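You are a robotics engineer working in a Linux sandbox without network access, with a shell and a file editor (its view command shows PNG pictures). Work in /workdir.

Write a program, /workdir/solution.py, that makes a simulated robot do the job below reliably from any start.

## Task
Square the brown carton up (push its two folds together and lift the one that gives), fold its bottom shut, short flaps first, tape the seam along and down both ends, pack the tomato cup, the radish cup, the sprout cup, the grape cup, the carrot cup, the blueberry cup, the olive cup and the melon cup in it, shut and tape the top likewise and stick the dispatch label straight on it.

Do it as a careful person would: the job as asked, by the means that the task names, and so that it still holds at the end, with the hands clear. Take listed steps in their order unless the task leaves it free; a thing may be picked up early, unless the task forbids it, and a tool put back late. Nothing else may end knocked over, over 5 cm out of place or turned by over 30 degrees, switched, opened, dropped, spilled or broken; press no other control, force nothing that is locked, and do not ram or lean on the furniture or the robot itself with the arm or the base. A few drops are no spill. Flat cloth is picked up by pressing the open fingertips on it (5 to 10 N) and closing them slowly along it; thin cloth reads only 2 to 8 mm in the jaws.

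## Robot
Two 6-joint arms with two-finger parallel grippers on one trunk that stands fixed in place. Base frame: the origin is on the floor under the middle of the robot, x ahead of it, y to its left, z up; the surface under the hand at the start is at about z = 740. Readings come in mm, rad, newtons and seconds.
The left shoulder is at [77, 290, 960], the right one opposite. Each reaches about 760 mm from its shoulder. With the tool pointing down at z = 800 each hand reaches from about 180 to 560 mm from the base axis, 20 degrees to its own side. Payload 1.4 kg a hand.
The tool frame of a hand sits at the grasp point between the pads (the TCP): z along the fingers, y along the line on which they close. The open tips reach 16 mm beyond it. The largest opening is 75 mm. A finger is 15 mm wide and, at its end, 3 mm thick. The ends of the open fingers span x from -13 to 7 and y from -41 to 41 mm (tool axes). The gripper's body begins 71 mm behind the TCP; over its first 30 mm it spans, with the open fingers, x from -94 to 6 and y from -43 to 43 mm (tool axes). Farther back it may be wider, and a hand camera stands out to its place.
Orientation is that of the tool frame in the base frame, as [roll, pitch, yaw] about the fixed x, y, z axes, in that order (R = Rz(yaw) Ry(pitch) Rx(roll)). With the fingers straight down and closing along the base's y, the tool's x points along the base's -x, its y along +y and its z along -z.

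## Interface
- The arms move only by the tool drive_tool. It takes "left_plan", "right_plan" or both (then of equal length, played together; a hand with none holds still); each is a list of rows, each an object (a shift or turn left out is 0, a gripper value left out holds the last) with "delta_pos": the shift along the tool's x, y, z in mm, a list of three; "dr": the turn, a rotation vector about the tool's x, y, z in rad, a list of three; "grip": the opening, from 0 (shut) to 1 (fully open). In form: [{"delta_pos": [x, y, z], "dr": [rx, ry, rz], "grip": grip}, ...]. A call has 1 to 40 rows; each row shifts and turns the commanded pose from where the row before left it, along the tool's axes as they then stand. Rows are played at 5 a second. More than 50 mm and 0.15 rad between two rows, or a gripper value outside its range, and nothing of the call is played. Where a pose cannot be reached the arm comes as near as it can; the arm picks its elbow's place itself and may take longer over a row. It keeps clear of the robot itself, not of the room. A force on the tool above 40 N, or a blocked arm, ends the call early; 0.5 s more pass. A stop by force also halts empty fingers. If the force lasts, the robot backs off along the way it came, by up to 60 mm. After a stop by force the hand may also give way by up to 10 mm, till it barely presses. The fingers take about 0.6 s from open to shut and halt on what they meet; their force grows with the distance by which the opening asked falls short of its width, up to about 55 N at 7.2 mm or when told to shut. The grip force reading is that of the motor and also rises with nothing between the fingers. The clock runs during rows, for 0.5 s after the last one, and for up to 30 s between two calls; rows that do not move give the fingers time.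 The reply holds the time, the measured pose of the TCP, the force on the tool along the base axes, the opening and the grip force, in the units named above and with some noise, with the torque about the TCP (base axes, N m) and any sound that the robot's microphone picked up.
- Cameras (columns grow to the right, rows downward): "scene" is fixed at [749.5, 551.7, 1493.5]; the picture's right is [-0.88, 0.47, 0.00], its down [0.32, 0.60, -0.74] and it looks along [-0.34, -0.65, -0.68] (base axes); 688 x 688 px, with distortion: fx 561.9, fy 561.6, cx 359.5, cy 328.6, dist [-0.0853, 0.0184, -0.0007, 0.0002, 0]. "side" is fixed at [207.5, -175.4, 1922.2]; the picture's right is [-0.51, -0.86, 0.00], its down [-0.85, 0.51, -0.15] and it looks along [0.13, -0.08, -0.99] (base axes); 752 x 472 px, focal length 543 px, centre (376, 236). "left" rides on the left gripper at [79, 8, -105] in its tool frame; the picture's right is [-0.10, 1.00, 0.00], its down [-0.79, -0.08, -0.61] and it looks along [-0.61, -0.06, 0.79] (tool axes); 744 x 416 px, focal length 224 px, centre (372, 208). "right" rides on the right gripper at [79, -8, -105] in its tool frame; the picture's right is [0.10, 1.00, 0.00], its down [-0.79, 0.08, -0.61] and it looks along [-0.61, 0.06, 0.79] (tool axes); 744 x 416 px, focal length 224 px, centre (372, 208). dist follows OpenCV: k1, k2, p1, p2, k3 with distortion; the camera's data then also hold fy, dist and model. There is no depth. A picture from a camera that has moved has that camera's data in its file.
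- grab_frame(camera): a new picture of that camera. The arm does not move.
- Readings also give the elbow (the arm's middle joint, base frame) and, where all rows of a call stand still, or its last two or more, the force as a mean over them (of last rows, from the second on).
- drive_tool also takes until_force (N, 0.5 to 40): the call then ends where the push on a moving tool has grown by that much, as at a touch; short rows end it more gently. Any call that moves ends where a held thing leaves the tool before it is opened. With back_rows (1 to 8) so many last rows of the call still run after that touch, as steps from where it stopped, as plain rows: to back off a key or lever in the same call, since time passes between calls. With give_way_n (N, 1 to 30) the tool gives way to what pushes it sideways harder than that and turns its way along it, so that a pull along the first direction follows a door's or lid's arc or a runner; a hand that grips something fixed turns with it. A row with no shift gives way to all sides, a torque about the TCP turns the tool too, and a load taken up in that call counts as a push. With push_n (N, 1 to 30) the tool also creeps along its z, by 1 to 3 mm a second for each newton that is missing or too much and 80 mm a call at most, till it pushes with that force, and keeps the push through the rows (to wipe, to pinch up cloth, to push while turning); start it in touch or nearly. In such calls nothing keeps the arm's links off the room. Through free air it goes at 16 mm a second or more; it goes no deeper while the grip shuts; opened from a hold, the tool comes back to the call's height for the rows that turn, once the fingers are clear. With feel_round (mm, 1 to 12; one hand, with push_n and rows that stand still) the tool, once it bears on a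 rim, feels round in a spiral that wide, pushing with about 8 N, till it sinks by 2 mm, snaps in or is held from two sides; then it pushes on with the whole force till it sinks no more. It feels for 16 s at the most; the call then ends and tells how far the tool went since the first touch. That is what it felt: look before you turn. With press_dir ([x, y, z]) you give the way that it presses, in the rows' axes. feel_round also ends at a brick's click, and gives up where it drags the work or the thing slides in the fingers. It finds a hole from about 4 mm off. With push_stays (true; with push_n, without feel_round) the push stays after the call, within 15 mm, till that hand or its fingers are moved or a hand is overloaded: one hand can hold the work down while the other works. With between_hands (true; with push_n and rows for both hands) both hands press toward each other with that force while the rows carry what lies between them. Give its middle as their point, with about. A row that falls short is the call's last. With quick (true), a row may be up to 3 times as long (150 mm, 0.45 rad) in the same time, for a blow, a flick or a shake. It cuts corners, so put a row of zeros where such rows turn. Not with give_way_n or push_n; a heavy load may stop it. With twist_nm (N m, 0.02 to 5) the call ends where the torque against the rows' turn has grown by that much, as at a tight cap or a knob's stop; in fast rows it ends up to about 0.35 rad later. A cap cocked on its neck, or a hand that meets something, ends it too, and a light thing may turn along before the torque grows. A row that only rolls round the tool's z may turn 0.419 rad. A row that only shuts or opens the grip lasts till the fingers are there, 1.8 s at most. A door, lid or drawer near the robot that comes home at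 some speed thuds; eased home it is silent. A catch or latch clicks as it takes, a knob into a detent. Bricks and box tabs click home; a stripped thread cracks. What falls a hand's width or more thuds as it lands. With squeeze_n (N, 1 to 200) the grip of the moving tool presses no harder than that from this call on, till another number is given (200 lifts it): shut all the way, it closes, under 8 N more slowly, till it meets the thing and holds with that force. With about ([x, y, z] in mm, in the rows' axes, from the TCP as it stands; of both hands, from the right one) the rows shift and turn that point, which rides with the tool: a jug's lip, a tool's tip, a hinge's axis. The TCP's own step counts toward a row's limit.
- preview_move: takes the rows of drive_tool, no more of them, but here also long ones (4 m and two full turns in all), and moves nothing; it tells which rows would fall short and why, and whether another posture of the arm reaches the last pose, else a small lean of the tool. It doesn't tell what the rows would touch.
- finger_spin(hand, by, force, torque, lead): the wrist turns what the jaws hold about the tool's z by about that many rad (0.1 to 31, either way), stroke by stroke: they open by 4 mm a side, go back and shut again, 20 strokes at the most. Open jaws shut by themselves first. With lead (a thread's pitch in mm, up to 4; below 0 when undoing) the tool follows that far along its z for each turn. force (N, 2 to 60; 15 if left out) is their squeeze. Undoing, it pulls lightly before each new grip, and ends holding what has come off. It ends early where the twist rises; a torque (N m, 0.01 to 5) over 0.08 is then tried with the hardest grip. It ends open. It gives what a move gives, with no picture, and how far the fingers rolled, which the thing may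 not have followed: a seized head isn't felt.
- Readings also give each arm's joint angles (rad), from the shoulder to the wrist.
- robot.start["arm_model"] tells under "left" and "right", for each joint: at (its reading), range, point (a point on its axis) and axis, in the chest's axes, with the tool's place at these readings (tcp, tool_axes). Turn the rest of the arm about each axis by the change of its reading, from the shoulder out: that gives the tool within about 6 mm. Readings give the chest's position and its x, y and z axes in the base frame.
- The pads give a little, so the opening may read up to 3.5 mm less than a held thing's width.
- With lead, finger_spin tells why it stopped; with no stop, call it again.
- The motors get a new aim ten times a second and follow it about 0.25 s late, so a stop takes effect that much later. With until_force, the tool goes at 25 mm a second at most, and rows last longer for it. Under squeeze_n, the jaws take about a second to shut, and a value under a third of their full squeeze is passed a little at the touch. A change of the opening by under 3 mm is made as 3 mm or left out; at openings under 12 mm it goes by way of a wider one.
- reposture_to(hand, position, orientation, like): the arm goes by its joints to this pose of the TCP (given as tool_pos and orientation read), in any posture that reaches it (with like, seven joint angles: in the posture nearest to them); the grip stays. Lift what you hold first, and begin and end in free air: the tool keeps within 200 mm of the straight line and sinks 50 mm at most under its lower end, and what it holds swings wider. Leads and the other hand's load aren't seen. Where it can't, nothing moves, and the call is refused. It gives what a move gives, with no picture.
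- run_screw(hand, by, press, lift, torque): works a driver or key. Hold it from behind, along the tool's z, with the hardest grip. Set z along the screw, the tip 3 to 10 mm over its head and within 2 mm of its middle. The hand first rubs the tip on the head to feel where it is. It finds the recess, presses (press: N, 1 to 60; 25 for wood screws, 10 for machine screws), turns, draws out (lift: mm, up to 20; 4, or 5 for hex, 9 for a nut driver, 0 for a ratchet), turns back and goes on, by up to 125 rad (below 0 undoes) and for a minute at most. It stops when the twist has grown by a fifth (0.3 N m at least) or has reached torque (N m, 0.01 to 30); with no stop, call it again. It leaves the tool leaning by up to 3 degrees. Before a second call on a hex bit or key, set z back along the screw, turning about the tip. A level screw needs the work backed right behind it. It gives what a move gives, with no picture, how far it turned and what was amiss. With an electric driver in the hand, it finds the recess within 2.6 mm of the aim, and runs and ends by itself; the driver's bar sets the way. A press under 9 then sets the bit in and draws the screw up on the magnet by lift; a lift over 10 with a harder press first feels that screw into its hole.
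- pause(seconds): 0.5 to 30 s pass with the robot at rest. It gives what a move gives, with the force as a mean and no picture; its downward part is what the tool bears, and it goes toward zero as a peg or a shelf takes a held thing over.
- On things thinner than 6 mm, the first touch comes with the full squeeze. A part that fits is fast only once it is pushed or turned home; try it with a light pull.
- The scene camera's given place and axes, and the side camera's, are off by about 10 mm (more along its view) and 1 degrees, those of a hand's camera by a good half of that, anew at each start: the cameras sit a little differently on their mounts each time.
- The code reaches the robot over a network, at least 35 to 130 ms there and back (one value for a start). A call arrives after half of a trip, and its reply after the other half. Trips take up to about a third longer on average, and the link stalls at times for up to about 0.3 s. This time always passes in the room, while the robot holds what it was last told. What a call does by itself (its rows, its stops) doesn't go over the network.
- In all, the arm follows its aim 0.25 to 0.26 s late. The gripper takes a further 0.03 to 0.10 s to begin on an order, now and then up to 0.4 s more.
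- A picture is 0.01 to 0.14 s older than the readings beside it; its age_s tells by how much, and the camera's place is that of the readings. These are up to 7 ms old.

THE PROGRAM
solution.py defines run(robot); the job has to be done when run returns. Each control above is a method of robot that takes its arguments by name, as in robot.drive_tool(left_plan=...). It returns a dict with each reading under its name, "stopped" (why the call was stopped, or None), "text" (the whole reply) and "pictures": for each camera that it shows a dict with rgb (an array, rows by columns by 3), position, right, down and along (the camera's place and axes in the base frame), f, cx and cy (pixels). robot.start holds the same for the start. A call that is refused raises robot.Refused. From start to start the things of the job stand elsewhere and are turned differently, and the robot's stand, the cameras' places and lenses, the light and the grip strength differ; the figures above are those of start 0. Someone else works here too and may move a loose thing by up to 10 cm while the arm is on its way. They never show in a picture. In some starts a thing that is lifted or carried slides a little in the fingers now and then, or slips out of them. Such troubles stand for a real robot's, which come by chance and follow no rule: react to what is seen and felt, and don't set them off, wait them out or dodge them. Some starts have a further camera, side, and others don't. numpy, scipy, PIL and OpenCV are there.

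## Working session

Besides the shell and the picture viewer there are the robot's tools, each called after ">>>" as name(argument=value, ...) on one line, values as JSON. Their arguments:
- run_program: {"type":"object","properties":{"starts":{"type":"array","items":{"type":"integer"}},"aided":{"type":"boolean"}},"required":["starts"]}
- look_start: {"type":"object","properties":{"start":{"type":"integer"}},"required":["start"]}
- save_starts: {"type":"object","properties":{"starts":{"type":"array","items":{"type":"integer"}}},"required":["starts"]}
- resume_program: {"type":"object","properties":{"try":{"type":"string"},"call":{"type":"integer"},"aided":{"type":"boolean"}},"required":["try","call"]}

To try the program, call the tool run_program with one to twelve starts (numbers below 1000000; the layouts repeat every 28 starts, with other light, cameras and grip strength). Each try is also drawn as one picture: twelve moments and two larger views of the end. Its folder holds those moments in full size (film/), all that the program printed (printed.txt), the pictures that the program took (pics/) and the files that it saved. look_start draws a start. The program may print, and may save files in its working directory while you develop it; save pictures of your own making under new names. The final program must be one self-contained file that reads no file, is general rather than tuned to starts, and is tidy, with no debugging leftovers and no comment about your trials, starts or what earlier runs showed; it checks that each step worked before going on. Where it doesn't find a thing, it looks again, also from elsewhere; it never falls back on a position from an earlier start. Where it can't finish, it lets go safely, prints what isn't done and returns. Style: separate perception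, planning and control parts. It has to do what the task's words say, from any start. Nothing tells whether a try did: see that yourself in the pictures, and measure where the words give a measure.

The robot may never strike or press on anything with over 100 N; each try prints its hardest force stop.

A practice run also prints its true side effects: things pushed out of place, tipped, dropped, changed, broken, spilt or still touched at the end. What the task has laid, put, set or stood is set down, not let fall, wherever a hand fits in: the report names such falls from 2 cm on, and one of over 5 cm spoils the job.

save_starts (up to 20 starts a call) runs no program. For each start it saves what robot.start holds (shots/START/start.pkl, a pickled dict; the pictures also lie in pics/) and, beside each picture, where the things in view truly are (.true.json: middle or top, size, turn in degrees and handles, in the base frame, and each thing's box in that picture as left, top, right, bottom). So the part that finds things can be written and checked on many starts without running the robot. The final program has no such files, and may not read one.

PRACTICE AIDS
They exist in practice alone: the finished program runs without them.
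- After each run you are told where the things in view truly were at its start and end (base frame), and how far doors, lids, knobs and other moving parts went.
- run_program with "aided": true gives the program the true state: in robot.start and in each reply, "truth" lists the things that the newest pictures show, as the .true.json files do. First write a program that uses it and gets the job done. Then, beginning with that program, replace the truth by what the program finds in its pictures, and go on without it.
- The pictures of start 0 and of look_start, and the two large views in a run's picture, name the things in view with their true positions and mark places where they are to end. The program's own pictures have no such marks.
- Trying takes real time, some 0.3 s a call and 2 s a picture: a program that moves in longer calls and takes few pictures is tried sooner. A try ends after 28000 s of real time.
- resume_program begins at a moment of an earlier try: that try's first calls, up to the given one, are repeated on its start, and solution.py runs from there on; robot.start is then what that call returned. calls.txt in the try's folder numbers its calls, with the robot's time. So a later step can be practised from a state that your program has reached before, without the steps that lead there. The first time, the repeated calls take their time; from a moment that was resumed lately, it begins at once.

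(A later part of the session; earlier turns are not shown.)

```bash
cd /workdir; cat src/74_carton_work.py; cat src/54_carton_moves.py
```

```text
# ================================================= control: shaping the carton

class Folding:
    """Squares the carton up, turns it, and folds its flaps."""

    def __init__(self, arms, eyes):
        self.arms, self.eyes, self.world = arms, eyes, arms.world

    def squeeze(self, plan, stations, step):
        """Takes both tips through the stations, pushing toward each other."""
        for *tips, force, downward in stations:
            pushes = plan.along * force - Z * downward, -plan.along * force
            self.arms.both([[self.arms.kin[hand].loaded(T, push, apply(T, TIP)) for hand, T, push in zip(HANDS, tips, pushes)]], step=step)

    def come_beside_folds(self, plan):
        arms, before = self.arms, self.world.carton
        for hand, T in zip(HANDS, plan.beside_folds(90)):
            arms.travel(hand, T, grip=0)
        if self.eyes.fit([*map(arms.look, HANDS), *self.eyes.fixed_views()]) and gap(before.T, self.world.carton.T)[0] > 10:
            raise Trouble("the carton has been moved")
        arms.both([plan.beside_folds(22)])
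        for hand, T in zip(HANDS, plan.beside_folds(22)):
            arms.settle(hand, T)
        arms.both([[shifted(arms.aim[hand], -Z * 22) for hand in HANDS]], step=10)

    def fetch(self, stages):
        self.come_beside_folds(stages[0])
        for stage in stages:
            self.squeeze(stage, [stage.pinch()], 6)
        self.arms.both([stages[-1].beside_folds(height) for height in (3, 25, 90)], step=12)
        self.world.carton = stages[-1].carton(2)

    def pop(self, plan):
        arms = self.arms
        self.come_beside_folds(plan)
        self.squeeze(plan, plan.pop(), 5)
        self.squeeze(plan, [plan.rise(*key) for key in ((30, 12), (45, 10), (60, 9), (75, 8), (90, 7), (105, 6))], 12)
        self.squeeze(plan, [plan.rise(skew, 0) for skew in (80, 55, 30)], 14)
        off = shifted(arms.aim["right"], plan.along * 40)
        arms.move("right", off, shifted(off, plan.along * 10 + Z * 50))
        self.world.carton = plan.carton(42, plan.slide)

    def bend_past_square(self, plan):
        """With the left tip as a stop, raises the right wall; then presses the tube over from above."""
        arms, kin, along = self.arms, self.arms.kin["right"], plan.along
        start = self.world.carton.skew

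        def lean_on(touch, ahead, downward):
            T, place = touch
            arms.move("right", kin.loaded(T, -along * ahead - Z * downward, place), step=10)

        arms.travel("left", plan.tip(-25, 60, 40), grip=0)
        arms.move("left", plan.tip(-12, 14, 40), step=15)
        arms.settle("left", plan.tip(-12, 14, 40))
        arms.move("left", shifted(arms.aim["left"], along * 10 - Z * 2))
        arms.travel("right", shifted(plan.finger_on_wall(start, 170, 50)[0], along * 40 + Z * 30), grip=FULL_OPENING)
        arms.move("right", plan.finger_on_wall(start, 145, 50)[0], step=15)
        for skew in (55, 70):
            lean_on(plan.finger_on_wall(max(skew, start), 130, 48), 2, 0)
        lean_on(plan.cradle(85), 2, 2)
        lean_on(plan.cradle(97), 2, 10)
        arms.move("left", plan.tip(-30, 20, 40), plan.tip(-60, 90, 40), plan.tip(-190, 200, 20))
        for skew, force in ((110, 8), (125, 5), (138, 5)):
            lean_on(plan.cradle(skew), 1.5, force)
        arms.pause(8)
        last = plan.cradle(85)[0]
        arms.move("right", *[plan.cradle(skew)[0] for skew in (125, 110, 95)],
                  *[shifted(last, (Z + along) * off) for off in (30, 70)], step=15)
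        self.world.carton = plan.carton(86)

    def stand_up(self, goal):
        """Takes the lying carton by its uppermost flap and stands it at the goal."""
        arms, carton = self.arms, self.world.carton
        room = Room(self.world.groups()).without(*carton.groups())
        plans = {hand: plan_stand_up(arms.kin[hand], hand, carton, room, goal) for hand in HANDS}
        hand = min(HANDS, key=lambda hand: plans[hand][0])
        poses = plans[hand][1]
        arms.park(OTHER[hand])
        arms.travel(hand, backed(poses[0], 60), grip=55)
        arms.move(hand, poses[0], step=12)
        arms.grip(hand, 0, 2, squeeze_n=200)
        if not 1.2 < arms.opening(hand) < 6:
            raise Trouble("the carton's flap is not in the fingers")
        arms.load[hand] = FLAP_LOAD
        arms.move(hand, *poses[1:], step=15, swing=0.08)
        arms.let_go(hand, 50)
        self.world.carton = carton.but(goal).set_down()
        arms.move(hand, backed(poses[-1], 55), step=15)

    def lay_down(self, goal):
        """Takes the standing carton between both hands and lays it on its far wall."""
        arms, carton = self.arms, self.world.carton
        stations = plan_lay_down(arms.kin, carton, Room(self.world.groups()).without(*carton.groups()), goal)
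        for hand, touch in zip(HANDS, stations[0]):
            arms.travel(hand, touch.off(30), grip=0)
        arms.both([[touch.off(8) for touch in stations[0]]], step=12)
        pressed = [[touch.pressing(arms.kin[hand], 6) for hand, touch in zip(HANDS, touches)] for touches in stations]
        arms.both(pressed[:1], step=4)
        arms.both(pressed[1:], step=6)
        arms.both([[touch.off(distance) for touch in stations[-1]] for distance in (3, 30)], step=10)
        self.world.carton = carton.but(goal).set_down().turned_over()

    def slide(self, goal):
        """Draws the open carton over the table by its short flaps."""
        arms, carton = self.arms, self.world.carton
        moved = carton.but(goal).set_down()
        first, last = ([short_flap_grip(c, hand) for hand in HANDS] for c in (carton, moved))
        for hand, T in zip(HANDS, first):
            arms.travel(hand, shifted(T, Z * 65), grip=45)
        arms.both([first], step=15)
        arms.both([first] * 2, grips=dict.fromkeys(HANDS, 0), squeeze_n=200)
        if not all(1.2 < arms.opening(hand) < 6 for hand in HANDS):
            raise Trouble("the carton's flaps are not in the fingers")
        arms.both([last], step=10)
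        arms.both([last] * 2, grips=dict.fromkeys(HANDS, 40))
        self.world.carton = moved
        arms.both([[shifted(T, Z * 65) for T in last]])

    def press_through(self, stations, force):
        """Leads both hands through their touches, each pushing as hard as it takes to keep up."""
        arms, forces = self.arms, dict.fromkeys(HANDS, force)
        for k, touches in enumerate(stations):
            for _ in range(4):
                arms.both([[touch.pressing(arms.kin[hand], forces[hand] * (1 if k else 0.5)) for hand, touch in zip(HANDS, touches)]],
                          step=8, swing=0.08, grips={hand: touch.opening for hand, touch in zip(HANDS, touches)})
                lags = [0.0]
                for hand, touch in zip(HANDS, touches if k else []):
                    point = apply(inv(touch.T), touch.place)
                    lags.append((touch.place - apply(arms.read(hand), point)) @ touch.push)
                    give = (apply(touch.pressing(arms.kin[hand], 1), point) - touch.place) @ touch.push
                    forces[hand] = float(np.clip(forces[hand] + 0.7 * lags[-1] / (give + 0.4), 2, 10))
                if max(lags) < 5:
                    break

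    def hook_short_flaps(self, last):
        arms, carton = self.arms, self.world.carton
        for hand in HANDS:
            arms.travel(hand, hook(carton, hand, 0, 30, 70).T, grip=56)
        self.press_through([[hook(carton, hand, angle) for hand in HANDS] for angle in (*range(0, last, 15), last)], 5)

    def crease_short_flaps(self, angle):
        """Bends both short flaps in, and holds them till they have taken the bend."""
        arms, carton, rest = self.arms, self.world.carton, 0.6 * angle
        self.hook_short_flaps(angle)
        arms.pause(12)
        arms.both([[hook(carton, hand, a).T for hand in HANDS] for a in np.linspace(angle, rest, 5)[1:]], step=15)
        arms.both([[shifted(hook(carton, hand, rest).T, Z * up - carton.T[:3, 0] * SIDE[hand] * out) for hand in HANDS]
                   for up, out in ((30, 10), (90, 70))])
        self.world.carton = carton.but(left=rest, right=rest, skew=90)

    def lock_short_flaps(self):
        """Short flaps that have sprung up would jam the long ones. So the hands hold them down, and bend the far
        flap over them."""
        arms, carton = self.arms, self.world.carton

        def lean_on(short, far, downward, inward, slack=0.0):
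            touches = [straddle(carton, hand, short, far, slack) for hand in HANDS]
            aims = [arms.kin[hand].loaded(tip.pressing(arms.kin[hand], downward), edge.push * inward, edge.place)
                    for hand, (tip, edge) in zip(HANDS, touches)]
            arms.both([aims], step=6, swing=0.05, grips=dict.fromkeys(HANDS, touches[0][0].opening))

        bent = float(np.clip(carton.upper["far"], 0, 40))
        start = [straddle(carton, hand, 52, bent, 30)[0].T for hand in HANDS]
        for hand, T in zip(HANDS, start):
            arms.travel(hand, backed(T, 75), grip=FULL_OPENING)
        arms.both([start], step=12)
        for short, force in ((75, 3), (98, 9)):
            lean_on(short, bent, force, 0, 30)
        for far in (2, 10, 18, 26, 34, 42, 48):
            lean_on(98, max(far, bent), 9, min(3.2, 1 + far / 15))
        self.world.carton = carton.but(left=90, right=90, far=46)

    def crease_far_flap(self):
        """The right hand takes the far flap over from both, and creases it."""
        arms, carton, kin = self.arms, self.world.carton, self.arms.kin["right"]

        def leave(hand, far):
            touch = straddle(carton, hand, 88, far, 14)[0]
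            arms.move(hand, touch.T, step=8, grip=touch.opening)
            arms.move(hand, backed(touch.T, 100), step=14)

        leave("right", 46)
        first = far_hook(carton, 46)
        arms.travel("right", shifted(first.T, Z * 45), grip=first.opening)
        arms.move("right", first.off(10), step=12)
        arms.settle("right", first.off(10))
        for angle, force in ((46, 5), (52, 9), (54, 9)):
            arms.move("right", far_hook(carton, angle).pressing(kin, force), step=6)
        leave("left", 46)
        for angle, force in ((60, 9), (75, 9), (88, 10)):
            arms.move("right", far_hook(carton, angle).pressing(kin, force), step=8)
        arms.pause(6)
        arms.move("right", *[far_hook(carton, angle).T for angle in (80, 65, 50)], shifted(far_hook(carton, 50).T, Z * 60), step=12)
        self.world.carton = carton.but(far=50)

    def hold_long_flaps(self):
        arms, carton = self.arms, self.world.carton
        angle, slope, force = LONG_FLAP_KEYS["far"][-1]
        arms.move("left", shifted(flat_press(carton, "far", angle, slope).pressing(arms.kin["left"], force), -Z * 10), step=5, swing=0.05)
        self.world.carton = carton.but(near=90, far=90)

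    def press_long_flap(self, side):
        arms, carton, keys = self.arms, self.world.carton, LONG_FLAP_KEYS[side]
        arms.travel("left", flat_press(carton, side, 0, keys[0][1], 30).T, grip=34)
        for angle, slope, force in keys:
            touch = flat_press(carton, side, angle, slope, 8 if angle < 40 else 0)
            arms.move("left", touch.pressing(arms.kin["left"], force), step=8, swing=0.08)

    def shut_long_flaps(self):
        """Creases the near flap, folds the far one, and stays with the left hand on both."""
        arms, carton = self.arms, self.world.carton
        self.press_long_flap("near")
        arms.pause(6)
        arms.move("left", *[flat_press(carton, "near", *key).T for key in ((78, -4), (60, 0), (50, 3, 15), (50, 3, 70))], step=12)
        self.world.carton = carton.but(near=50)
        self.press_long_flap("far")
        self.hold_long_flaps()


# ========================================== planning: squaring and turning the carton

class Squaring:
    """The hands' poses, and their pushes, that open the flat carton into a tube and bend it past square."""

    def __init__(self, carton, site, lean=0.0):
        self.lean = lean
        self.along, self.toward = unit(flat(carton.T[:3, 0])), unit(flat(carton.T[:3, 2]))
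        self.fold = flat(carton.T[:3, 3]) + Z * TABLE - self.along * (HALF_LENGTH + HALF_WIDTH * cosd(carton.skew))
        self.slide = float(np.clip((site[:3, 3] - self.fold) @ self.along - HALF_LENGTH, 0, 170))

    def tip(self, distance, height, tilt):
        """Shut fingers with their end at a distance from the left fold; they tilt to point toward the right, and
        lean away from the robot."""
        R = turn(self.along, self.lean) @ axes_zx(self.along * sind(tilt) - Z * cosd(tilt), self.toward)
        return tool_at(self.fold + self.along * distance + Z * (height + abs(self.lean) / 15) + self.toward * self.lean, R, TIP)

    def beside_folds(self, height):
        return self.tip(-13, height, 5), self.tip(435, height, -5)

    def pinch(self):
        """Both tips, the force between them, and the force that keeps the left one on the table."""
        return self.tip(-1, 0, 8), self.tip(421, 2, -8), 5, 3

    def pop(self):
        """The same, while the right fold is pushed in and lifted."""
        return [self.pinch()] + [(self.tip(3, 0, 8), self.tip(415, height, -8), force, 6)
                                 for height, force in ((7, 15), (14, 28), (45, 28))]

    def rise(self, skew, force):
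        """The same, with the right wall pushed up to this angle."""
        shift = self.slide * np.interp(skew, [30, 45, 90], [0, 0.12, 1]) if force else self.slide
        radius, pressing = 170 if skew < 35 and force else 158, skew < 50 and force
        tilt = np.interp(skew, [30, 45, 60, 75, 90, 105], [8, 10, 20, 25, 35, 40]) if force else 40
        return (self.tip(shift, 1 if pressing else 12, tilt),
                self.tip(shift + 250 + radius * cosd(skew), radius * sind(skew), -15 if force else -12 - skew / 4), force, 3 * pressing)

    def finger_on_wall(self, skew, radius, tilt):
        """The open right hand with its lower finger's end on the right wall, and that point."""
        place = self.fold + self.along * (250 + radius * cosd(skew)) + Z * radius * sind(skew)
        R = axes_zx(-self.along * sind(tilt) - Z * cosd(tilt), self.toward) @ turn(Y, -20)
        return tool_at(place, R, TIP - Y * FULL_OPENING / 2 * np.sign(R[2, 1])), place

    def cradle(self, skew):
        """The open right hand astride the upper right edge."""
        tilt = min(45.0, (180 - skew) * 0.45)
        return self.finger_on_wall(skew, 170 - FULL_OPENING * sind(tilt) / sind(skew), tilt)

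    def carton(self, skew, shift=0.0):
        return lying_carton(self.fold + self.along * shift, self.along, skew)


def handy_place(carton, site):
    """The flat carton, moved as little as it takes to lie well for both arms."""
    x, y, _ = apply(inv(site), carton.T[:3, 3])
    yaw = wrap(bearing(carton.T[:3, 0]) - bearing(site[:3, 0]))
    shift = site[:3, :3] @ vec(np.clip(x, -60, 75) - x, np.clip(y, 10, 35) - y, 0)
    return carton.but(nudged(carton.T, [*shift[:2], np.clip(yaw, -3, 3) - yaw]))


def plan_fetch(kins, carton, site):
    """Stages by which both hands, pinching the flat carton by its folds, bring it to a handy place."""
    goal, room, ways = handy_place(carton, site).T, Room(FIXED_SHAPES).without("table"), []
    for lean in (0, 8, -8, 16, -16, 24, 32):
        stages = [Squaring(carton.but(blend(carton.T, goal, s)), site, lean) for s in np.linspace(0, 1, 5)]
        value = max(strain(kins[hand], T, room, hand_balls(hand, 0))[0] for stage in stages[::4] for height in (3, 90)
                    for hand, T in zip(HANDS, stage.beside_folds(height)))
        ways.append((max(value, 0.2) + abs(lean) / 200, stages))
    return min(ways, key=lambda way: way[0])[1]


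def carry_path(carton, goal, count, lift):
    """The carton's poses from where it stands to the goal, clear of the table."""
    path = [carton.but(blend(carton.T, goal, k / count)).set_down().T for k in range(count + 1)]
    return [path[0]] + [shifted(T, Z * lift) for T in path] + [path[-1]]


def flap_grip(carton, along, slant, bend, flip, depth=26.0):
    """In the carton's frame: the pads on both faces of the far flap, the fingers coming over its edge."""
    R = axes_zy(-Z * cosd(slant) + X * sind(slant), Y * flip)
    return carton.but(np.eye(4)).flap("far", bend) @ pose(R, [along, 0, FLAP - depth])


def plan_stand_up(kin, hand, carton, room, goal):
    """The tool poses by which one hand, holding the lying carton's uppermost flap, stands it up at the goal."""
    body, balls = Room(carton.but(np.eye(4)).groups()), hand_balls(hand, 30)

    def grips(p, flip, path):
        bends = np.interp(np.linspace(0, 1, len(path)), [0.35, 0.85], p[2:]) + carton.upper["far"]
        return [flap_grip(carton, p[0], p[1], bend, flip) for bend in bends]

    def trouble(p, flip, path=carry_path(carton, goal, 4, 10)):
        local = grips(p, flip, path)
        values = [strain(kin, T @ grip, room, balls)[0] for T, grip in zip(path, local)]
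        for T, grip in ((path[0], local[0]), (path[-1], local[-1])):
            gaps = body.gaps(placed(grip, balls))
            gaps[body.names.index("far flap"), FINGERS] = 99
            values += [1 - gaps.min() / 16, strain(kin, backed(T @ grip, 50), room, balls)[0]]
        strained = max(0, abs(p[0]) - 75) / 10 + max(0, abs(p[1]) - 50) / 10 + max(0, np.abs(p[2:]).max() - 15) / 5
        return max(values) + 0.2 * np.mean(values) + abs(p[0]) / 300 + np.abs(p[2:]).sum() / 150 + strained

    seeds = [(along, slant, -10, 10) for along in (-60, 0, 60) for slant in (-45, -25, 0, 25, 45)]
    value, flip, p = min((value, flip, tuple(p)) for flip in (1, -1)
                         for p, value in [minimise(lambda p: trouble(p, flip), seeds, (15, 10, 8, 8), rounds=12)])
    path = carry_path(carton, goal, 6, 10)
    return value, [T @ grip for T, grip in zip(path, grips(np.array(p), flip, path))]


class Touch:
    """A hand's pose on the work: the place where it touches, the way in which it pushes, and its opening."""

    def __init__(self, T, place, push, opening):
        self.T, self.place, self.push, self.opening = T, place, push, opening

    def pressing(self, kin, force):
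        return kin.loaded(self.T, self.push * force, self.place)

    def off(self, distance):
        return shifted(self.T, -self.push * distance)


def end_pinch(C, hand, pivot, way, lean):
    """The shut fingers' end on the hand's own end wall, on a line through the pivot. They lean from the wall's normal
    toward the far side, or by `way` degrees below it."""
    inward = unit(flat(C[:3, 0])) * SIDE[hand]
    aside = cross(Z, inward) * SIDE[hand] * cosd(way) - Z * sind(way)
    place = apply(C, pivot) - inward * (HALF_LENGTH + BOARD)
    R = axes_zx(inward * cosd(lean) + aside * sind(lean), -aside)
    return Touch(tool_at(place, R, TIP), place, inward, 0.0)


def plan_lay_down(kins, carton, room, goal):
    """The touches by which both hands lift the standing carton beside its middle, so that it swings over between
    their tips, and lay it at the goal."""
    last = carton.but(goal).set_down().T
    tilted = [last @ about([0, HALF_WIDTH + BOARD, -HALF_HEIGHT - FLAP], X, angle) for angle in (45, 30, 15, 0)]
    path = [carton.T, shifted(carton.T, Z * 35), shifted(tilted[0], Z * 8), *tilted]

    def touches(p):
        return [[end_pinch(C, hand, [0, *p[:2]], *p[2 + 2 * k:4 + 2 * k]) for k, hand in enumerate(HANDS)] for C in path]

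    def trouble(p):
        stations, values = touches(p), []
        for k, hand in enumerate(HANDS):
            first, top, end = (stations[n][k] for n in (0, 2, -1))
            values.append(max(strain(kins[hand], T, room, hand_balls(hand, 0))[0]
                              for T in (first.off(30), first.T, top.T, end.T, end.off(30))))
        beyond = np.maximum(0, np.abs(p - [-50, 0, 45, 20, 45, 20]) - [12, 24, 90, 5, 90, 5]).sum()
        return max(values) + 0.3 * min(values) + beyond / 4 + (p[0] + p[1]) / 130

    seeds = [(-45, up, left, 23, right, 23) for up in (0, 20) for left in (25, 45, 65) for right in (45, 70)]
    return touches(minimise(trouble, seeds, (5, 8, 10, 2, 10, 2), rounds=16)[0])


# ==================================================== planning: folding the flaps

HOOK_KEYS = np.array([[0, 35, 11, 0, 56, 20], [45, 35, 11, 0, 56, 20], [60, 36, 8, 25, 44, 16], [90, 36, 0, 80, 14, 4],
                      [120, 28, 0, 90, 14, 0], [155, 16, 0, 90, 14, 0]], float)


def hook(carton, hand, angle, off=0.0, radius=63.0):
    """The pad of the outer finger on the short flap at the hand's own end."""
    lean, tilt, roll, opening, aside = (np.interp(angle, HOOK_KEYS[:, 0], column) for column in HOOK_KEYS.T[1:])
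    inward, away = -carton.wall(hand)[0][:3, 1], carton.T[:3, 1]
    fingers = (inward * sind(lean) - Z * cosd(lean)) * cosd(tilt) + away * sind(tilt)
    R = axes_zx(fingers, -away * cosd(roll) - inward * sind(roll))
    F = carton.flap(hand, angle)
    place = apply(F, [-aside, BOARD / 2 + off, radius])
    return Touch(tool_at(place, R, vec(0, SIDE[hand] * opening / 2, 15)), place, -F[:3, 1], opening)


LONG_FLAP_KEYS = {"near": [(0, 16, 3), (8, 16, 8), (20, 15, 10), (35, 12, 9), (50, 8, 8), (65, 2, 8), (78, -4, 8), (90, -6, 10)],
                  "far": [(0, 18, 3), (8, 18, 8), (20, 17, 10), (35, 15, 9), (50, 12, 8), (65, 7, 11), (78, 3, 15), (90, 0, 18)]}


def flat_press(carton, side, angle, slope, up=0.0, along=-65.0, opening=34.0):
    """The back of the left hand's lower finger on a long flap's edge, sloping toward the way of folding."""
    push = -Z * cosd(slope) - carton.wall(side)[0][:3, 1] * sind(slope)
    way = heading(bearing(carton.T[:3, 0]) + 52)
    R = axes_zy(unit(way - push * (way @ push)) * cosd(18) + push * sind(18), -push)
    place = apply(carton.flap(side, angle), [0, BOARD / 2, FLAP]) + carton.T[:3, 0] * along + Z * up
    return Touch(tool_at(place, R, vec(-13.5, -opening / 2 - 17, -26)), place, push, opening)


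def straddle(carton, hand, short, far, slack=0.0):
    """A hand astride the far flap, as two touches: its inner fingertip on the short flap at its own end, and its
    outer finger on the far flap's edge, or `slack` mm off it."""
    along, F = carton.T[:3, 0], carton.flap(hand, short)
    R = turn(along, max(12, far + 4)) @ down(along, bearing(along * SIDE[hand]), 24)[:3, :3]
    tip = apply(F, [0, BOARD / 2, 45]) + carton.T[:3, 1] * (HALF_WIDTH - 34)
    edge = apply(carton.flap("far", far), [0, BOARD / 2, FLAP]) - along * SIDE[hand] * 85
    outward = R[:, 1] * SIDE[hand]
    opening = min(FULL_OPENING, (edge - tip) @ outward - 2 + slack)
    T = tool_at(tip, R, TIP - Y * SIDE[hand] * (opening / 2 + 2))
    return Touch(T, tip, -F[:3, 1], opening), Touch(T, edge, -outward, opening)


def far_hook(carton, angle, off=0.0, opening=44.0):
    """The pad of the right hand's outer finger on the far flap. It pushes from nearly straight above, so that the
    carton does not slide."""
    F, along = carton.flap("far", angle), carton.T[:3, 0]
    place = apply(F, [0, BOARD / 2 + off, 66]) + along * 80
    R = turn(along, np.interp(angle, [45, 90], [18, 0])) @ down(place, bearing(-along), 18)[:3, :3]
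    return Touch(tool_at(place, R, vec(-3, -opening / 2, 15)), place, unit(-F[:3, 1] - 1.5 * Z), opening)


def short_flap_grip(carton, hand):
    """The fingers, from above, round the upright short flap at the hand's own end."""
    F = carton.flap(hand)
    place = apply(F, [0, 0, FLAP - 24]) - carton.T[:3, 1] * 10
    return tool_at(place, down(place, bearing(carton.T[:3, 1]), 10)[:3, :3], vec(-5, 0, 4))


def plan_site(world):
    """Where the carton stands to be folded and taped: on the table, as near as may be to where the arms work best."""
    def site(p):
        return pose(turn(Z, p[2]), [p[0], p[1], TABLE + HALF_HEIGHT + FLAP])

    def cost(p):
        feet = apply(site(p), [[x * HALF_LENGTH, y * HALF_WIDTH, 0] for x in (-1, 1) for y in (-1, 1)])
        return norm((p - best) * [1, 0.6, 3]) + 10 * max(0, world.overhang(feet) + 15)

    best = vec(400, -80, -90)
    own = vec(*world.carton.T[:2, 3], bearing(world.carton.T[:3, 0]))
    return site(minimise(cost, [best, own], (25, 25, 6), rounds=30)[0])


def work_space(kins, carton, site):
    """The shapes that the carton passes through from lying flat to being packed, and balls for the hands that open it."""
    plan, stages = Squaring(handy_place(carton, site), site), plan_fetch(kins, carton, site)
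    tubes = [stage.carton(2) for stage in stages] + [plan.carton(skew, plan.slide) for skew in (30, 90, 150)]
    tips = [stage.beside_folds(3) for stage in stages]
    tips += [plan.beside_folds(3), plan.rise(60, 9), plan.rise(105, 6), (plan.tip(plan.slide - 30, 20, 40), plan.beside_folds(3)[1])]
    shapes = [box(site @ pose(None, [-20, 15, 0]), [HALF_LENGTH + 65, HALF_WIDTH + 85, 150]),
              box(shifted(plan.beside_folds(3)[1], Z * 15), [60, 22, 10])]
    return shapes + [shape for tube in tubes for shape in tube.shapes()], \
        np.vstack([placed(T, hand_balls(hand, 0)) for pair in tips for hand, T in zip(HANDS, pair)])
```

```bash
cd /workdir; cat src/80_job.py src/90_run.py; cat dev/truth.py
```

```text
# ================================================================= the job

class Job:
    """The steps, each with its check."""

    def __init__(self, robot):
        self.world = World()
        self.arms = Arms(robot, self.world)
        self.eyes = Eyes(self.arms)
        self.handling, self.folding = Handling(self.arms, self.eyes), Folding(self.arms, self.eyes)
        self.taping, self.labelling = Taping(self.arms, self.eyes), Labelling(self.arms, self.eyes)
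        self.site = self.gun_home = self.gun_rest = None

    def steps(self):
        return [("find the things", self.survey), ("lay the tape gun ready", self.ready_gun),
                ("square the carton up", self.square_up), ("stand it up", self.stand_up),
                ("shut and tape its bottom", self.seal_bottom), ("turn it over", self.turn_over),
                ("pack the cups", self.pack), ("shut and tape its top", self.seal_top),
                ("put the tape gun back", self.gun_back), ("stick the label on", self.label)]

    def free_hands(self):
        """Sets down what the hands hold, and takes them off the work."""
        arms = self.arms
        for hand in HANDS:
            if arms.load[hand].name in (None, "carton", "label"):
                arms.withdraw(hand)
        for hand in HANDS:
            self.handling.put_aside(hand, self.gun_rest)

    def insist(self, action, done, failure, tries=3):
        """Does an action till a check finds it done."""
        for _ in range(tries):
            try:
                action()
            except Trouble as trouble:
                print("Trouble:", trouble)
                self.free_hands()
            if done():
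                return
        raise Trouble(failure)

    def survey(self):
        self.eyes.survey()
        self.site = plan_site(self.world)
        if max(norm(flat(self.site[:3, 3] - self.arms.kin[hand].base)) for hand in HANDS) > 580:
            raise Trouble("no part of the table is in reach of both hands")

    def move_gun(self, G):
        def carry():
            self.handling.take_gun(CARRY_GRIP)
            self.handling.leave_gun(G, CARRY_GRIP)

        def there():
            far, angle = gap(self.eyes.gun(), G)
            return far < 25 and angle < 0.25

        self.insist(carry, there, "the tape gun does not get to its place")

    def ready_gun(self):
        self.gun_home = self.eyes.gun()
        shapes, _ = work_space(self.arms.kin, self.world.carton, self.site)
        self.gun_rest, _ = plan_gun_rest(self.arms.kin["right"], self.world, Room(self.world.groups()).without("gun"), shapes)
        self.move_gun(self.gun_rest)

    def make_room(self):
        shapes, hands = work_space(self.arms.kin, self.world.carton, self.site)
        self.handling.clear(np.vstack([hands, filling(shapes)]))

    def square_up(self):
        eyes, world = self.eyes, self.world

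        def skew():
            plan = Squaring(world.carton, self.site)
            return eyes.carton(*HANDS, or_else=[plan.carton(other) for other in (2, 45, 88)]).skew

        def handy():
            far, angle = gap(eyes.carton(*HANDS).T, handy_place(world.carton, self.site).T)
            return far < 18 and angle < 0.08

        def pop():
            self.make_room()
            if not handy():
                self.insist(lambda: self.folding.fetch(plan_fetch(self.arms.kin, world.carton, self.site)), handy,
                            "the flat carton does not slide")
            self.folding.pop(Squaring(world.carton, self.site))

        self.insist(pop, lambda: skew() > 20, "the carton does not open")
        self.insist(lambda: self.folding.bend_past_square(Squaring(world.carton, self.site)), lambda: skew() > 78,
                    "the carton does not stay square")

    def carry_carton(self, carry, goal, turned=False):
        """Has the carton carried to a pose, on another of its sides."""
        before = self.world.carton

        def there():
            carton = self.eyes.carton(*HANDS, or_else=[before, after])
            return carton.T[:3, 2] @ after.T[:3, 2] > 0.9 and gap(carton.T, after.T)[0] < 45

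        after = before.but(goal).set_down()
        after = after.turned_over() if turned else after
        self.insist(lambda: carry(goal), there, "the carton does not turn as it should")

    def stand_up(self):
        self.carry_carton(self.folding.stand_up, self.site)

    def turn_over(self):
        self.carry_carton(self.folding.lay_down, self.site @ pose(turn(X, -90), Y * 40), turned=True)
        self.carry_carton(self.folding.stand_up, shifted(self.site, Y * 55 - X * 10))

    def bent(self, hands, least, **failed):
        """Whether the upper flaps are bent by the least angles asked. They are as believed, or else near `failed`."""
        flaps = self.eyes.carton(*hands, or_else=[self.world.carton.but(**failed)]).upper
        return all(flaps[side] > angle for side, angle in least.items())

    def seal(self):
        """Folds the long flaps over the short ones, and tapes them."""
        def fold_and_tape():
            self.arms.park("right")
            self.folding.shut_long_flaps()
            if not self.bent(["right"], dict(near=80, far=80), near=55, far=55):
                raise Trouble("the long flaps are not shut")
            self.handling.take_gun(TAPING_GRIP)
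            self.taping.lay_strip()
            self.arms.park("left")
            self.handling.leave_gun(self.gun_rest, TAPING_GRIP)

        def taped():
            shut = self.bent(HANDS, dict(near=80, far=80), near=55, far=55)
            return shut and not (tape_cover(self.eyes.views, self.world.carton) < [0.85, 0.6, 0.6]).any()

        self.insist(fold_and_tape, taped, "the seam is not taped along and down both ends")

    def seal_bottom(self):
        self.insist(lambda: self.folding.crease_short_flaps(148),
                    lambda: self.bent(HANDS, dict(left=82, right=82), left=45, right=45), "the short flaps do not stay down")
        self.seal()

    def pack(self):
        for hand in HANDS:
            self.arms.park(hand)
        self.eyes.contents("left")
        for name, slot in zip(LID_COLOURS, SLOTS):
            def inside():
                self.arms.park("right")
                return name in self.eyes.contents("left")

            if name not in self.world.packed:
                self.insist(lambda: self.handling.pack(name, slot), inside, "the %s cup is not in the carton" % name)

    def seal_top(self):
        goal = shifted(self.site, X * 30) @ pose(turn(Z, 4))

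        def lock():
            self.folding.lock_short_flaps()
            self.folding.crease_far_flap()

        self.insist(lambda: self.folding.slide(goal), lambda: norm(flat(self.eyes.carton(*HANDS).T[:3, 3] - goal[:3, 3])) < 20,
                    "the carton does not slide")
        self.insist(lambda: self.folding.crease_short_flaps(100),
                    lambda: self.bent(HANDS, dict(left=50, right=50), left=20, right=20), "the short flaps do not bend")
        self.insist(lock, lambda: self.bent(HANDS, dict(left=78, right=78, far=35), left=65, right=65, far=15),
                    "the short flaps do not stay under the far one")
        self.seal()

    def label(self):
        arms, world = self.arms, self.world

        def stick():
            spot = label_spot(world.carton)
            arms.park("left")
            L = self.eyes.label()
            slant, first, last = plan_label(arms.kin["right"], arms.room("right"), L, spot)
            self.labelling.take(L, slant, first)
            self.labelling.lay(spot, slant, last)
            arms.park("right")
            self.labelling.rub_down(spot)

        def straight():
            self.eyes.carton("left")
            L = self.eyes.stuck_label()
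            return L is not None and gap(L, label_spot(world.carton))[1] < math.radians(8)

        self.insist(stick, straight, "the label is not straight on the carton")
        arms.park("left")

    def gun_back(self):
        self.move_gun(self.gun_home)


def run(robot):
    job = Job(robot)
    steps = job.steps()
    try:
        while steps:
            steps[0][1]()
            steps.pop(0)
    except (Trouble, robot.Refused) as trouble:
        print("Stopped: %s. Not done: %s." % (trouble, ", ".join(name for name, _ in steps)))
        with contextlib.suppress(Trouble, robot.Refused):
            job.free_hands()
    for hand in HANDS:
        with contextlib.suppress(Trouble, robot.Refused):
            job.arms.park(hand)


# ------------------------------------------------------------- dev: logging against the truth
DEV = {}
def log(*a): print("     ", *a, file=DEV["spy"].log, flush=True)
_look = Arms.look
def look_with_truth(self, camera):
    v = _look(self, camera)
    if v:
        v.truth, v.call = dict(self.robot.fresh), self.robot.calls
        if not self.robot.dry:
            meta = {k: x for k, x in v.__dict__.items() if k != "rgb"}
            with open("looks.pkl", "ab") as f: pickle.dump(pickle_free(dict(view=meta, world=self.world)), f)
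    return v
Arms.look = look_with_truth


def seen(views):
    out = {}
    for v in views: out.update(getattr(v, "truth", {}))
    return out


def true_carton(t, belief):
    """The carton that fits the truth best; `belief` tells which way up it is."""
    best = None
    for over in (0, 1):
        sides = dict(left="left", right="right", near="back" if over else "front", far="front" if over else "back")
        ends = ("top", "bottom") if over else ("bottom", "top")
        c0 = belief.but()
        for s, n in sides.items():
            for d, e in zip((c0.upper, c0.lower), ends):
                k = t.get("brown carton %s %s flap" % (n, e))
                if k: d[s] = k["now"]
        def model(x): return c0.but(pose(rot(np.radians(x[3:6])) @ c0.T[:3, :3], c0.T[:3, 3] + x[:3]), c0.skew + x[6])
        def res(x):
            c = model(x); out = [x * 0.02]
            for s, n in sides.items():
                k = t.get("brown carton" if n == "front" else "brown carton %s wall" % n)
                if k:
                    out.append(c.wall(s)[0][:3, 3] - k["centre"])
                    if n == "front": out.append([wrap(bearing(c.T[:3, 0]) - k["yaw"]) * 2])
                    else:
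                        a = 180 - k["now"] if n == "back" else k["now"]; out.append([((180 - a if over else a) - c.skew) * 2])
                for up, e in zip((True, False), ends):
                    k = t.get("brown carton %s %s flap" % (n, e))
                    if k: out.append(apply(c.flap(s, upper=up), Z * FLAP / 2) - k["centre"])
            return np.concatenate(out)
        r = least_squares(res, np.zeros(7), loss="soft_l1", f_scale=3)
        value = r.cost + norm(r.x[3:6]) / 2
        if best is None or value < best[0]: best = value, model(r.x)
    return best[1]


def show(c):
    R = c.T[:3, :3]
    return "at %s yaw %.0f pitch %.0f roll %.0f skew %.0f up %s low %s" % (c.T[:3, 3].round(), bearing(R[:, 0]), math.degrees(math.atan2(R[2, 1], R[2, 2])), math.degrees(math.asin(R[2, 0])), c.skew, [round(c.upper[s]) for s in SIDES], [round(c.lower[s]) for s in SIDES])


def peek(job, tag="", cams=("scene", "side")):
    """Prints the true carton."""
    if DEV["spy"].dry: return job.world.carton
    c = true_carton(seen([v for v in map(job.arms.look, cams) if v]), DEV.get("peeked") or job.world.carton); print("  ", tag, show(c)); DEV["peeked"] = c
    return c



def watch(name, report):
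    f = globals()[name]
    def g(*a, **k):
        r = f(*a, **k); t0 = time.process_time()
        try: log(name, report(r, *a, **k))
        except Exception as e: log(name, "no report", repr(e))
        return r
    globals()[name] = g


def report_carton(r, views, *beliefs):
    s = "%.2f %s" % (r[1], show(r[0])); t = seen(views)
    if "brown carton" in t or "brown carton back wall" in t: s += "\n            true %s" % show(true_carton(t, r[0]))
    return s


def report_pose(key, where):
    def report(G, views, *a):
        k = seen(views).get(key)
        return "None" if G is None else "%s %.0f" % (G[:3, 3].round(), bearing(G[:3, 0])) + (" err %s %.1f" % ((G[:3, 3] - where(k)).round(1), wrap(bearing(G[:3, 0]) - k["yaw"])) if k else "")
    return report


def watch_all():
    watch("fit_carton", report_carton); watch("find_gun", report_pose("red tape gun", lambda k: k["handles"][0]))
    watch("find_label", report_pose("dispatch label", lambda k: k["centre"])); watch("find_stuck_label", report_pose("dispatch label", lambda k: k["centre"]))
    watch("tape_cover", lambda r, *a: np.round(r, 2).tolist())
    watch("find_lids", lambda r, v, *a, **k: " ".join("%s%s" % (n[:2], (p - Z * 30 - v.truth[n + " cup"]["centre"])[:2].round().astype(int) if n + " cup" in v.truth else p[:2].round().astype(int)) for n, p in r.items()))


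def stub_eyes(w):
    """Perception for dry runs: all is as believed."""
    def survey(self):
        for hand in HANDS: self.arms.park(hand)
        self.world.__dict__.update(thaw(w))
    G = globals()
    G["fit_carton"] = lambda views, *b: (b[0].but(**{s: 90 for s in HANDS if b[0].upper[s] > 81}), 1.0)
    G["find_gun"] = lambda views, guess: guess; G["find_label"] = lambda views, table, guess: guess
    G["find_stuck_label"] = lambda views, spot: spot; G["tape_cover"] = lambda *a: np.ones(3); G["locate_lid"] = lambda v, n, guess, r: guess
    Eyes.note_cups = lambda self, view, *names: names
    if w: Eyes.survey = survey


def steps(robot, until=None):
    spy, job, last = begin(robot); DEV.update(spy=spy, job=job)
    stub_eyes(robot.world) if spy.dry else watch_all()
    names = [f.__name__ for _, f in job.steps()]
    for name in names[names.index(last) + 1 if last in names else 0:]:
        log("=====", name)
        try: getattr(job, name)()
        except Trouble as e: print("FAILED in", name, "call", spy.calls, e); log(traceback.format_exc()); DEV["failed"] = True; break
        except Exception: print("FAILED in", name, "call", spy.calls, "".join(traceback.format_exc().splitlines(True)[-7:])); DEV["failed"] = True; break
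        checkpoint(job, name)
        if name == until: break
    return spy, job


def why(kin, T, room, tool_balls, skip=None):
    q = kin.inverse(T)
    if q is None: return "unreachable"
    b = arm_balls(kin, q, tool_balls); g = room.gaps(b)
    if skip is not None: g[:, skip] = 999
    s, k = np.unravel_index(g.argmin(), g.shape); m = np.minimum(q - kin.low, kin.high - q)
    other = "" if room.balls is None else " arm %.0f" % ball_gap(b, room.balls)
    return "j%d %.2f %s/b%d %.0f%s" % (m.argmin(), m.min(), room.names[s], k, g.min(), other)


def gun_true(t, guess):
    def G(p): return pose(rot(p[3:]) @ guess[:3, :3], guess[:3, 3] + p[:3])
    def res(p):
        g = G(p); u = g[:3, 0]
        return np.r_[g[:3, 3] - t['handles'][0], apply(g, [93.2, 17.5, 0]) - t['centre'], wrap(bearing(u) - t['yaw']) * min(1, norm(u[:2]) * 3 + 0.2),
                     math.degrees(math.acos(g[2, 2])) - t['tilt'], p[3:] * 3]
    return G(least_squares(res, np.zeros(6), x_scale=[1, 1, 1, .01, .01, .01]).x)


def watch_tape(cams=("scene",)):
    _roll = Taping.roll
    def roll(self, *st, **k):
        _roll(self, *st, **k); heard = self.arms.heard
        if DEV["spy"].dry: return
        t = seen([v for v in map(self.arms.look, cams) if v]); G0 = self.arms.read("right") @ inv(self.grip); c = self.world.carton
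        s = "   %-28s read %s" % (st[-1], apply(inv(c.T), apply(G0, ROLLER)).round())
        if "red tape gun" in t:
            G = gun_true(t["red tape gun"], G0); s += " true %s b%.0f" % (apply(inv(c.T), apply(G, ROLLER)).round(), math.degrees(math.atan2(-G[2, 0], G[2, 1])))
        k = true_carton(t, c); print(s, "c", (inv(c.T) @ k.T)[:2, 3].round(), round(bearing(k.T[:3, 0])), round(k.upper["near"]), round(k.upper["far"]), heard[7:12])
    Taping.roll = roll


def cups_in(job):
    c = job.world.carton
    return " ".join("%s%s%s" % (n[:2], apply(inv(c.T), k["centre"])[:2].round().astype(int), "t%d" % k["tilt"] if k["tilt"] else "") for n, k in DEV["spy"].truth.items() if n.endswith(" cup") and abs(apply(inv(c.T), k["centre"])[0]) < 130)




_travel = Arms.travel
def travel_logged(self, hand, goal, grip=None, room=None, pace=1.0):
    try: return _travel(self, hand, goal, grip, room, pace)
    except Trouble as e:
        f = sys._getframe(1)
        s = "?? %s:%d %s %s %s: %s" % (f.f_code.co_name, f.f_lineno, hand, goal[:3, 3].round(), why(self.kin[hand], goal, room or self.room(hand), self.tool_balls(hand, max(self.opening(hand), grip or 0))), e)
        log(s)
        if self.robot.dry: checkpoint(DEV["job"], "trouble")
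        raise
Arms.travel = travel_logged
```

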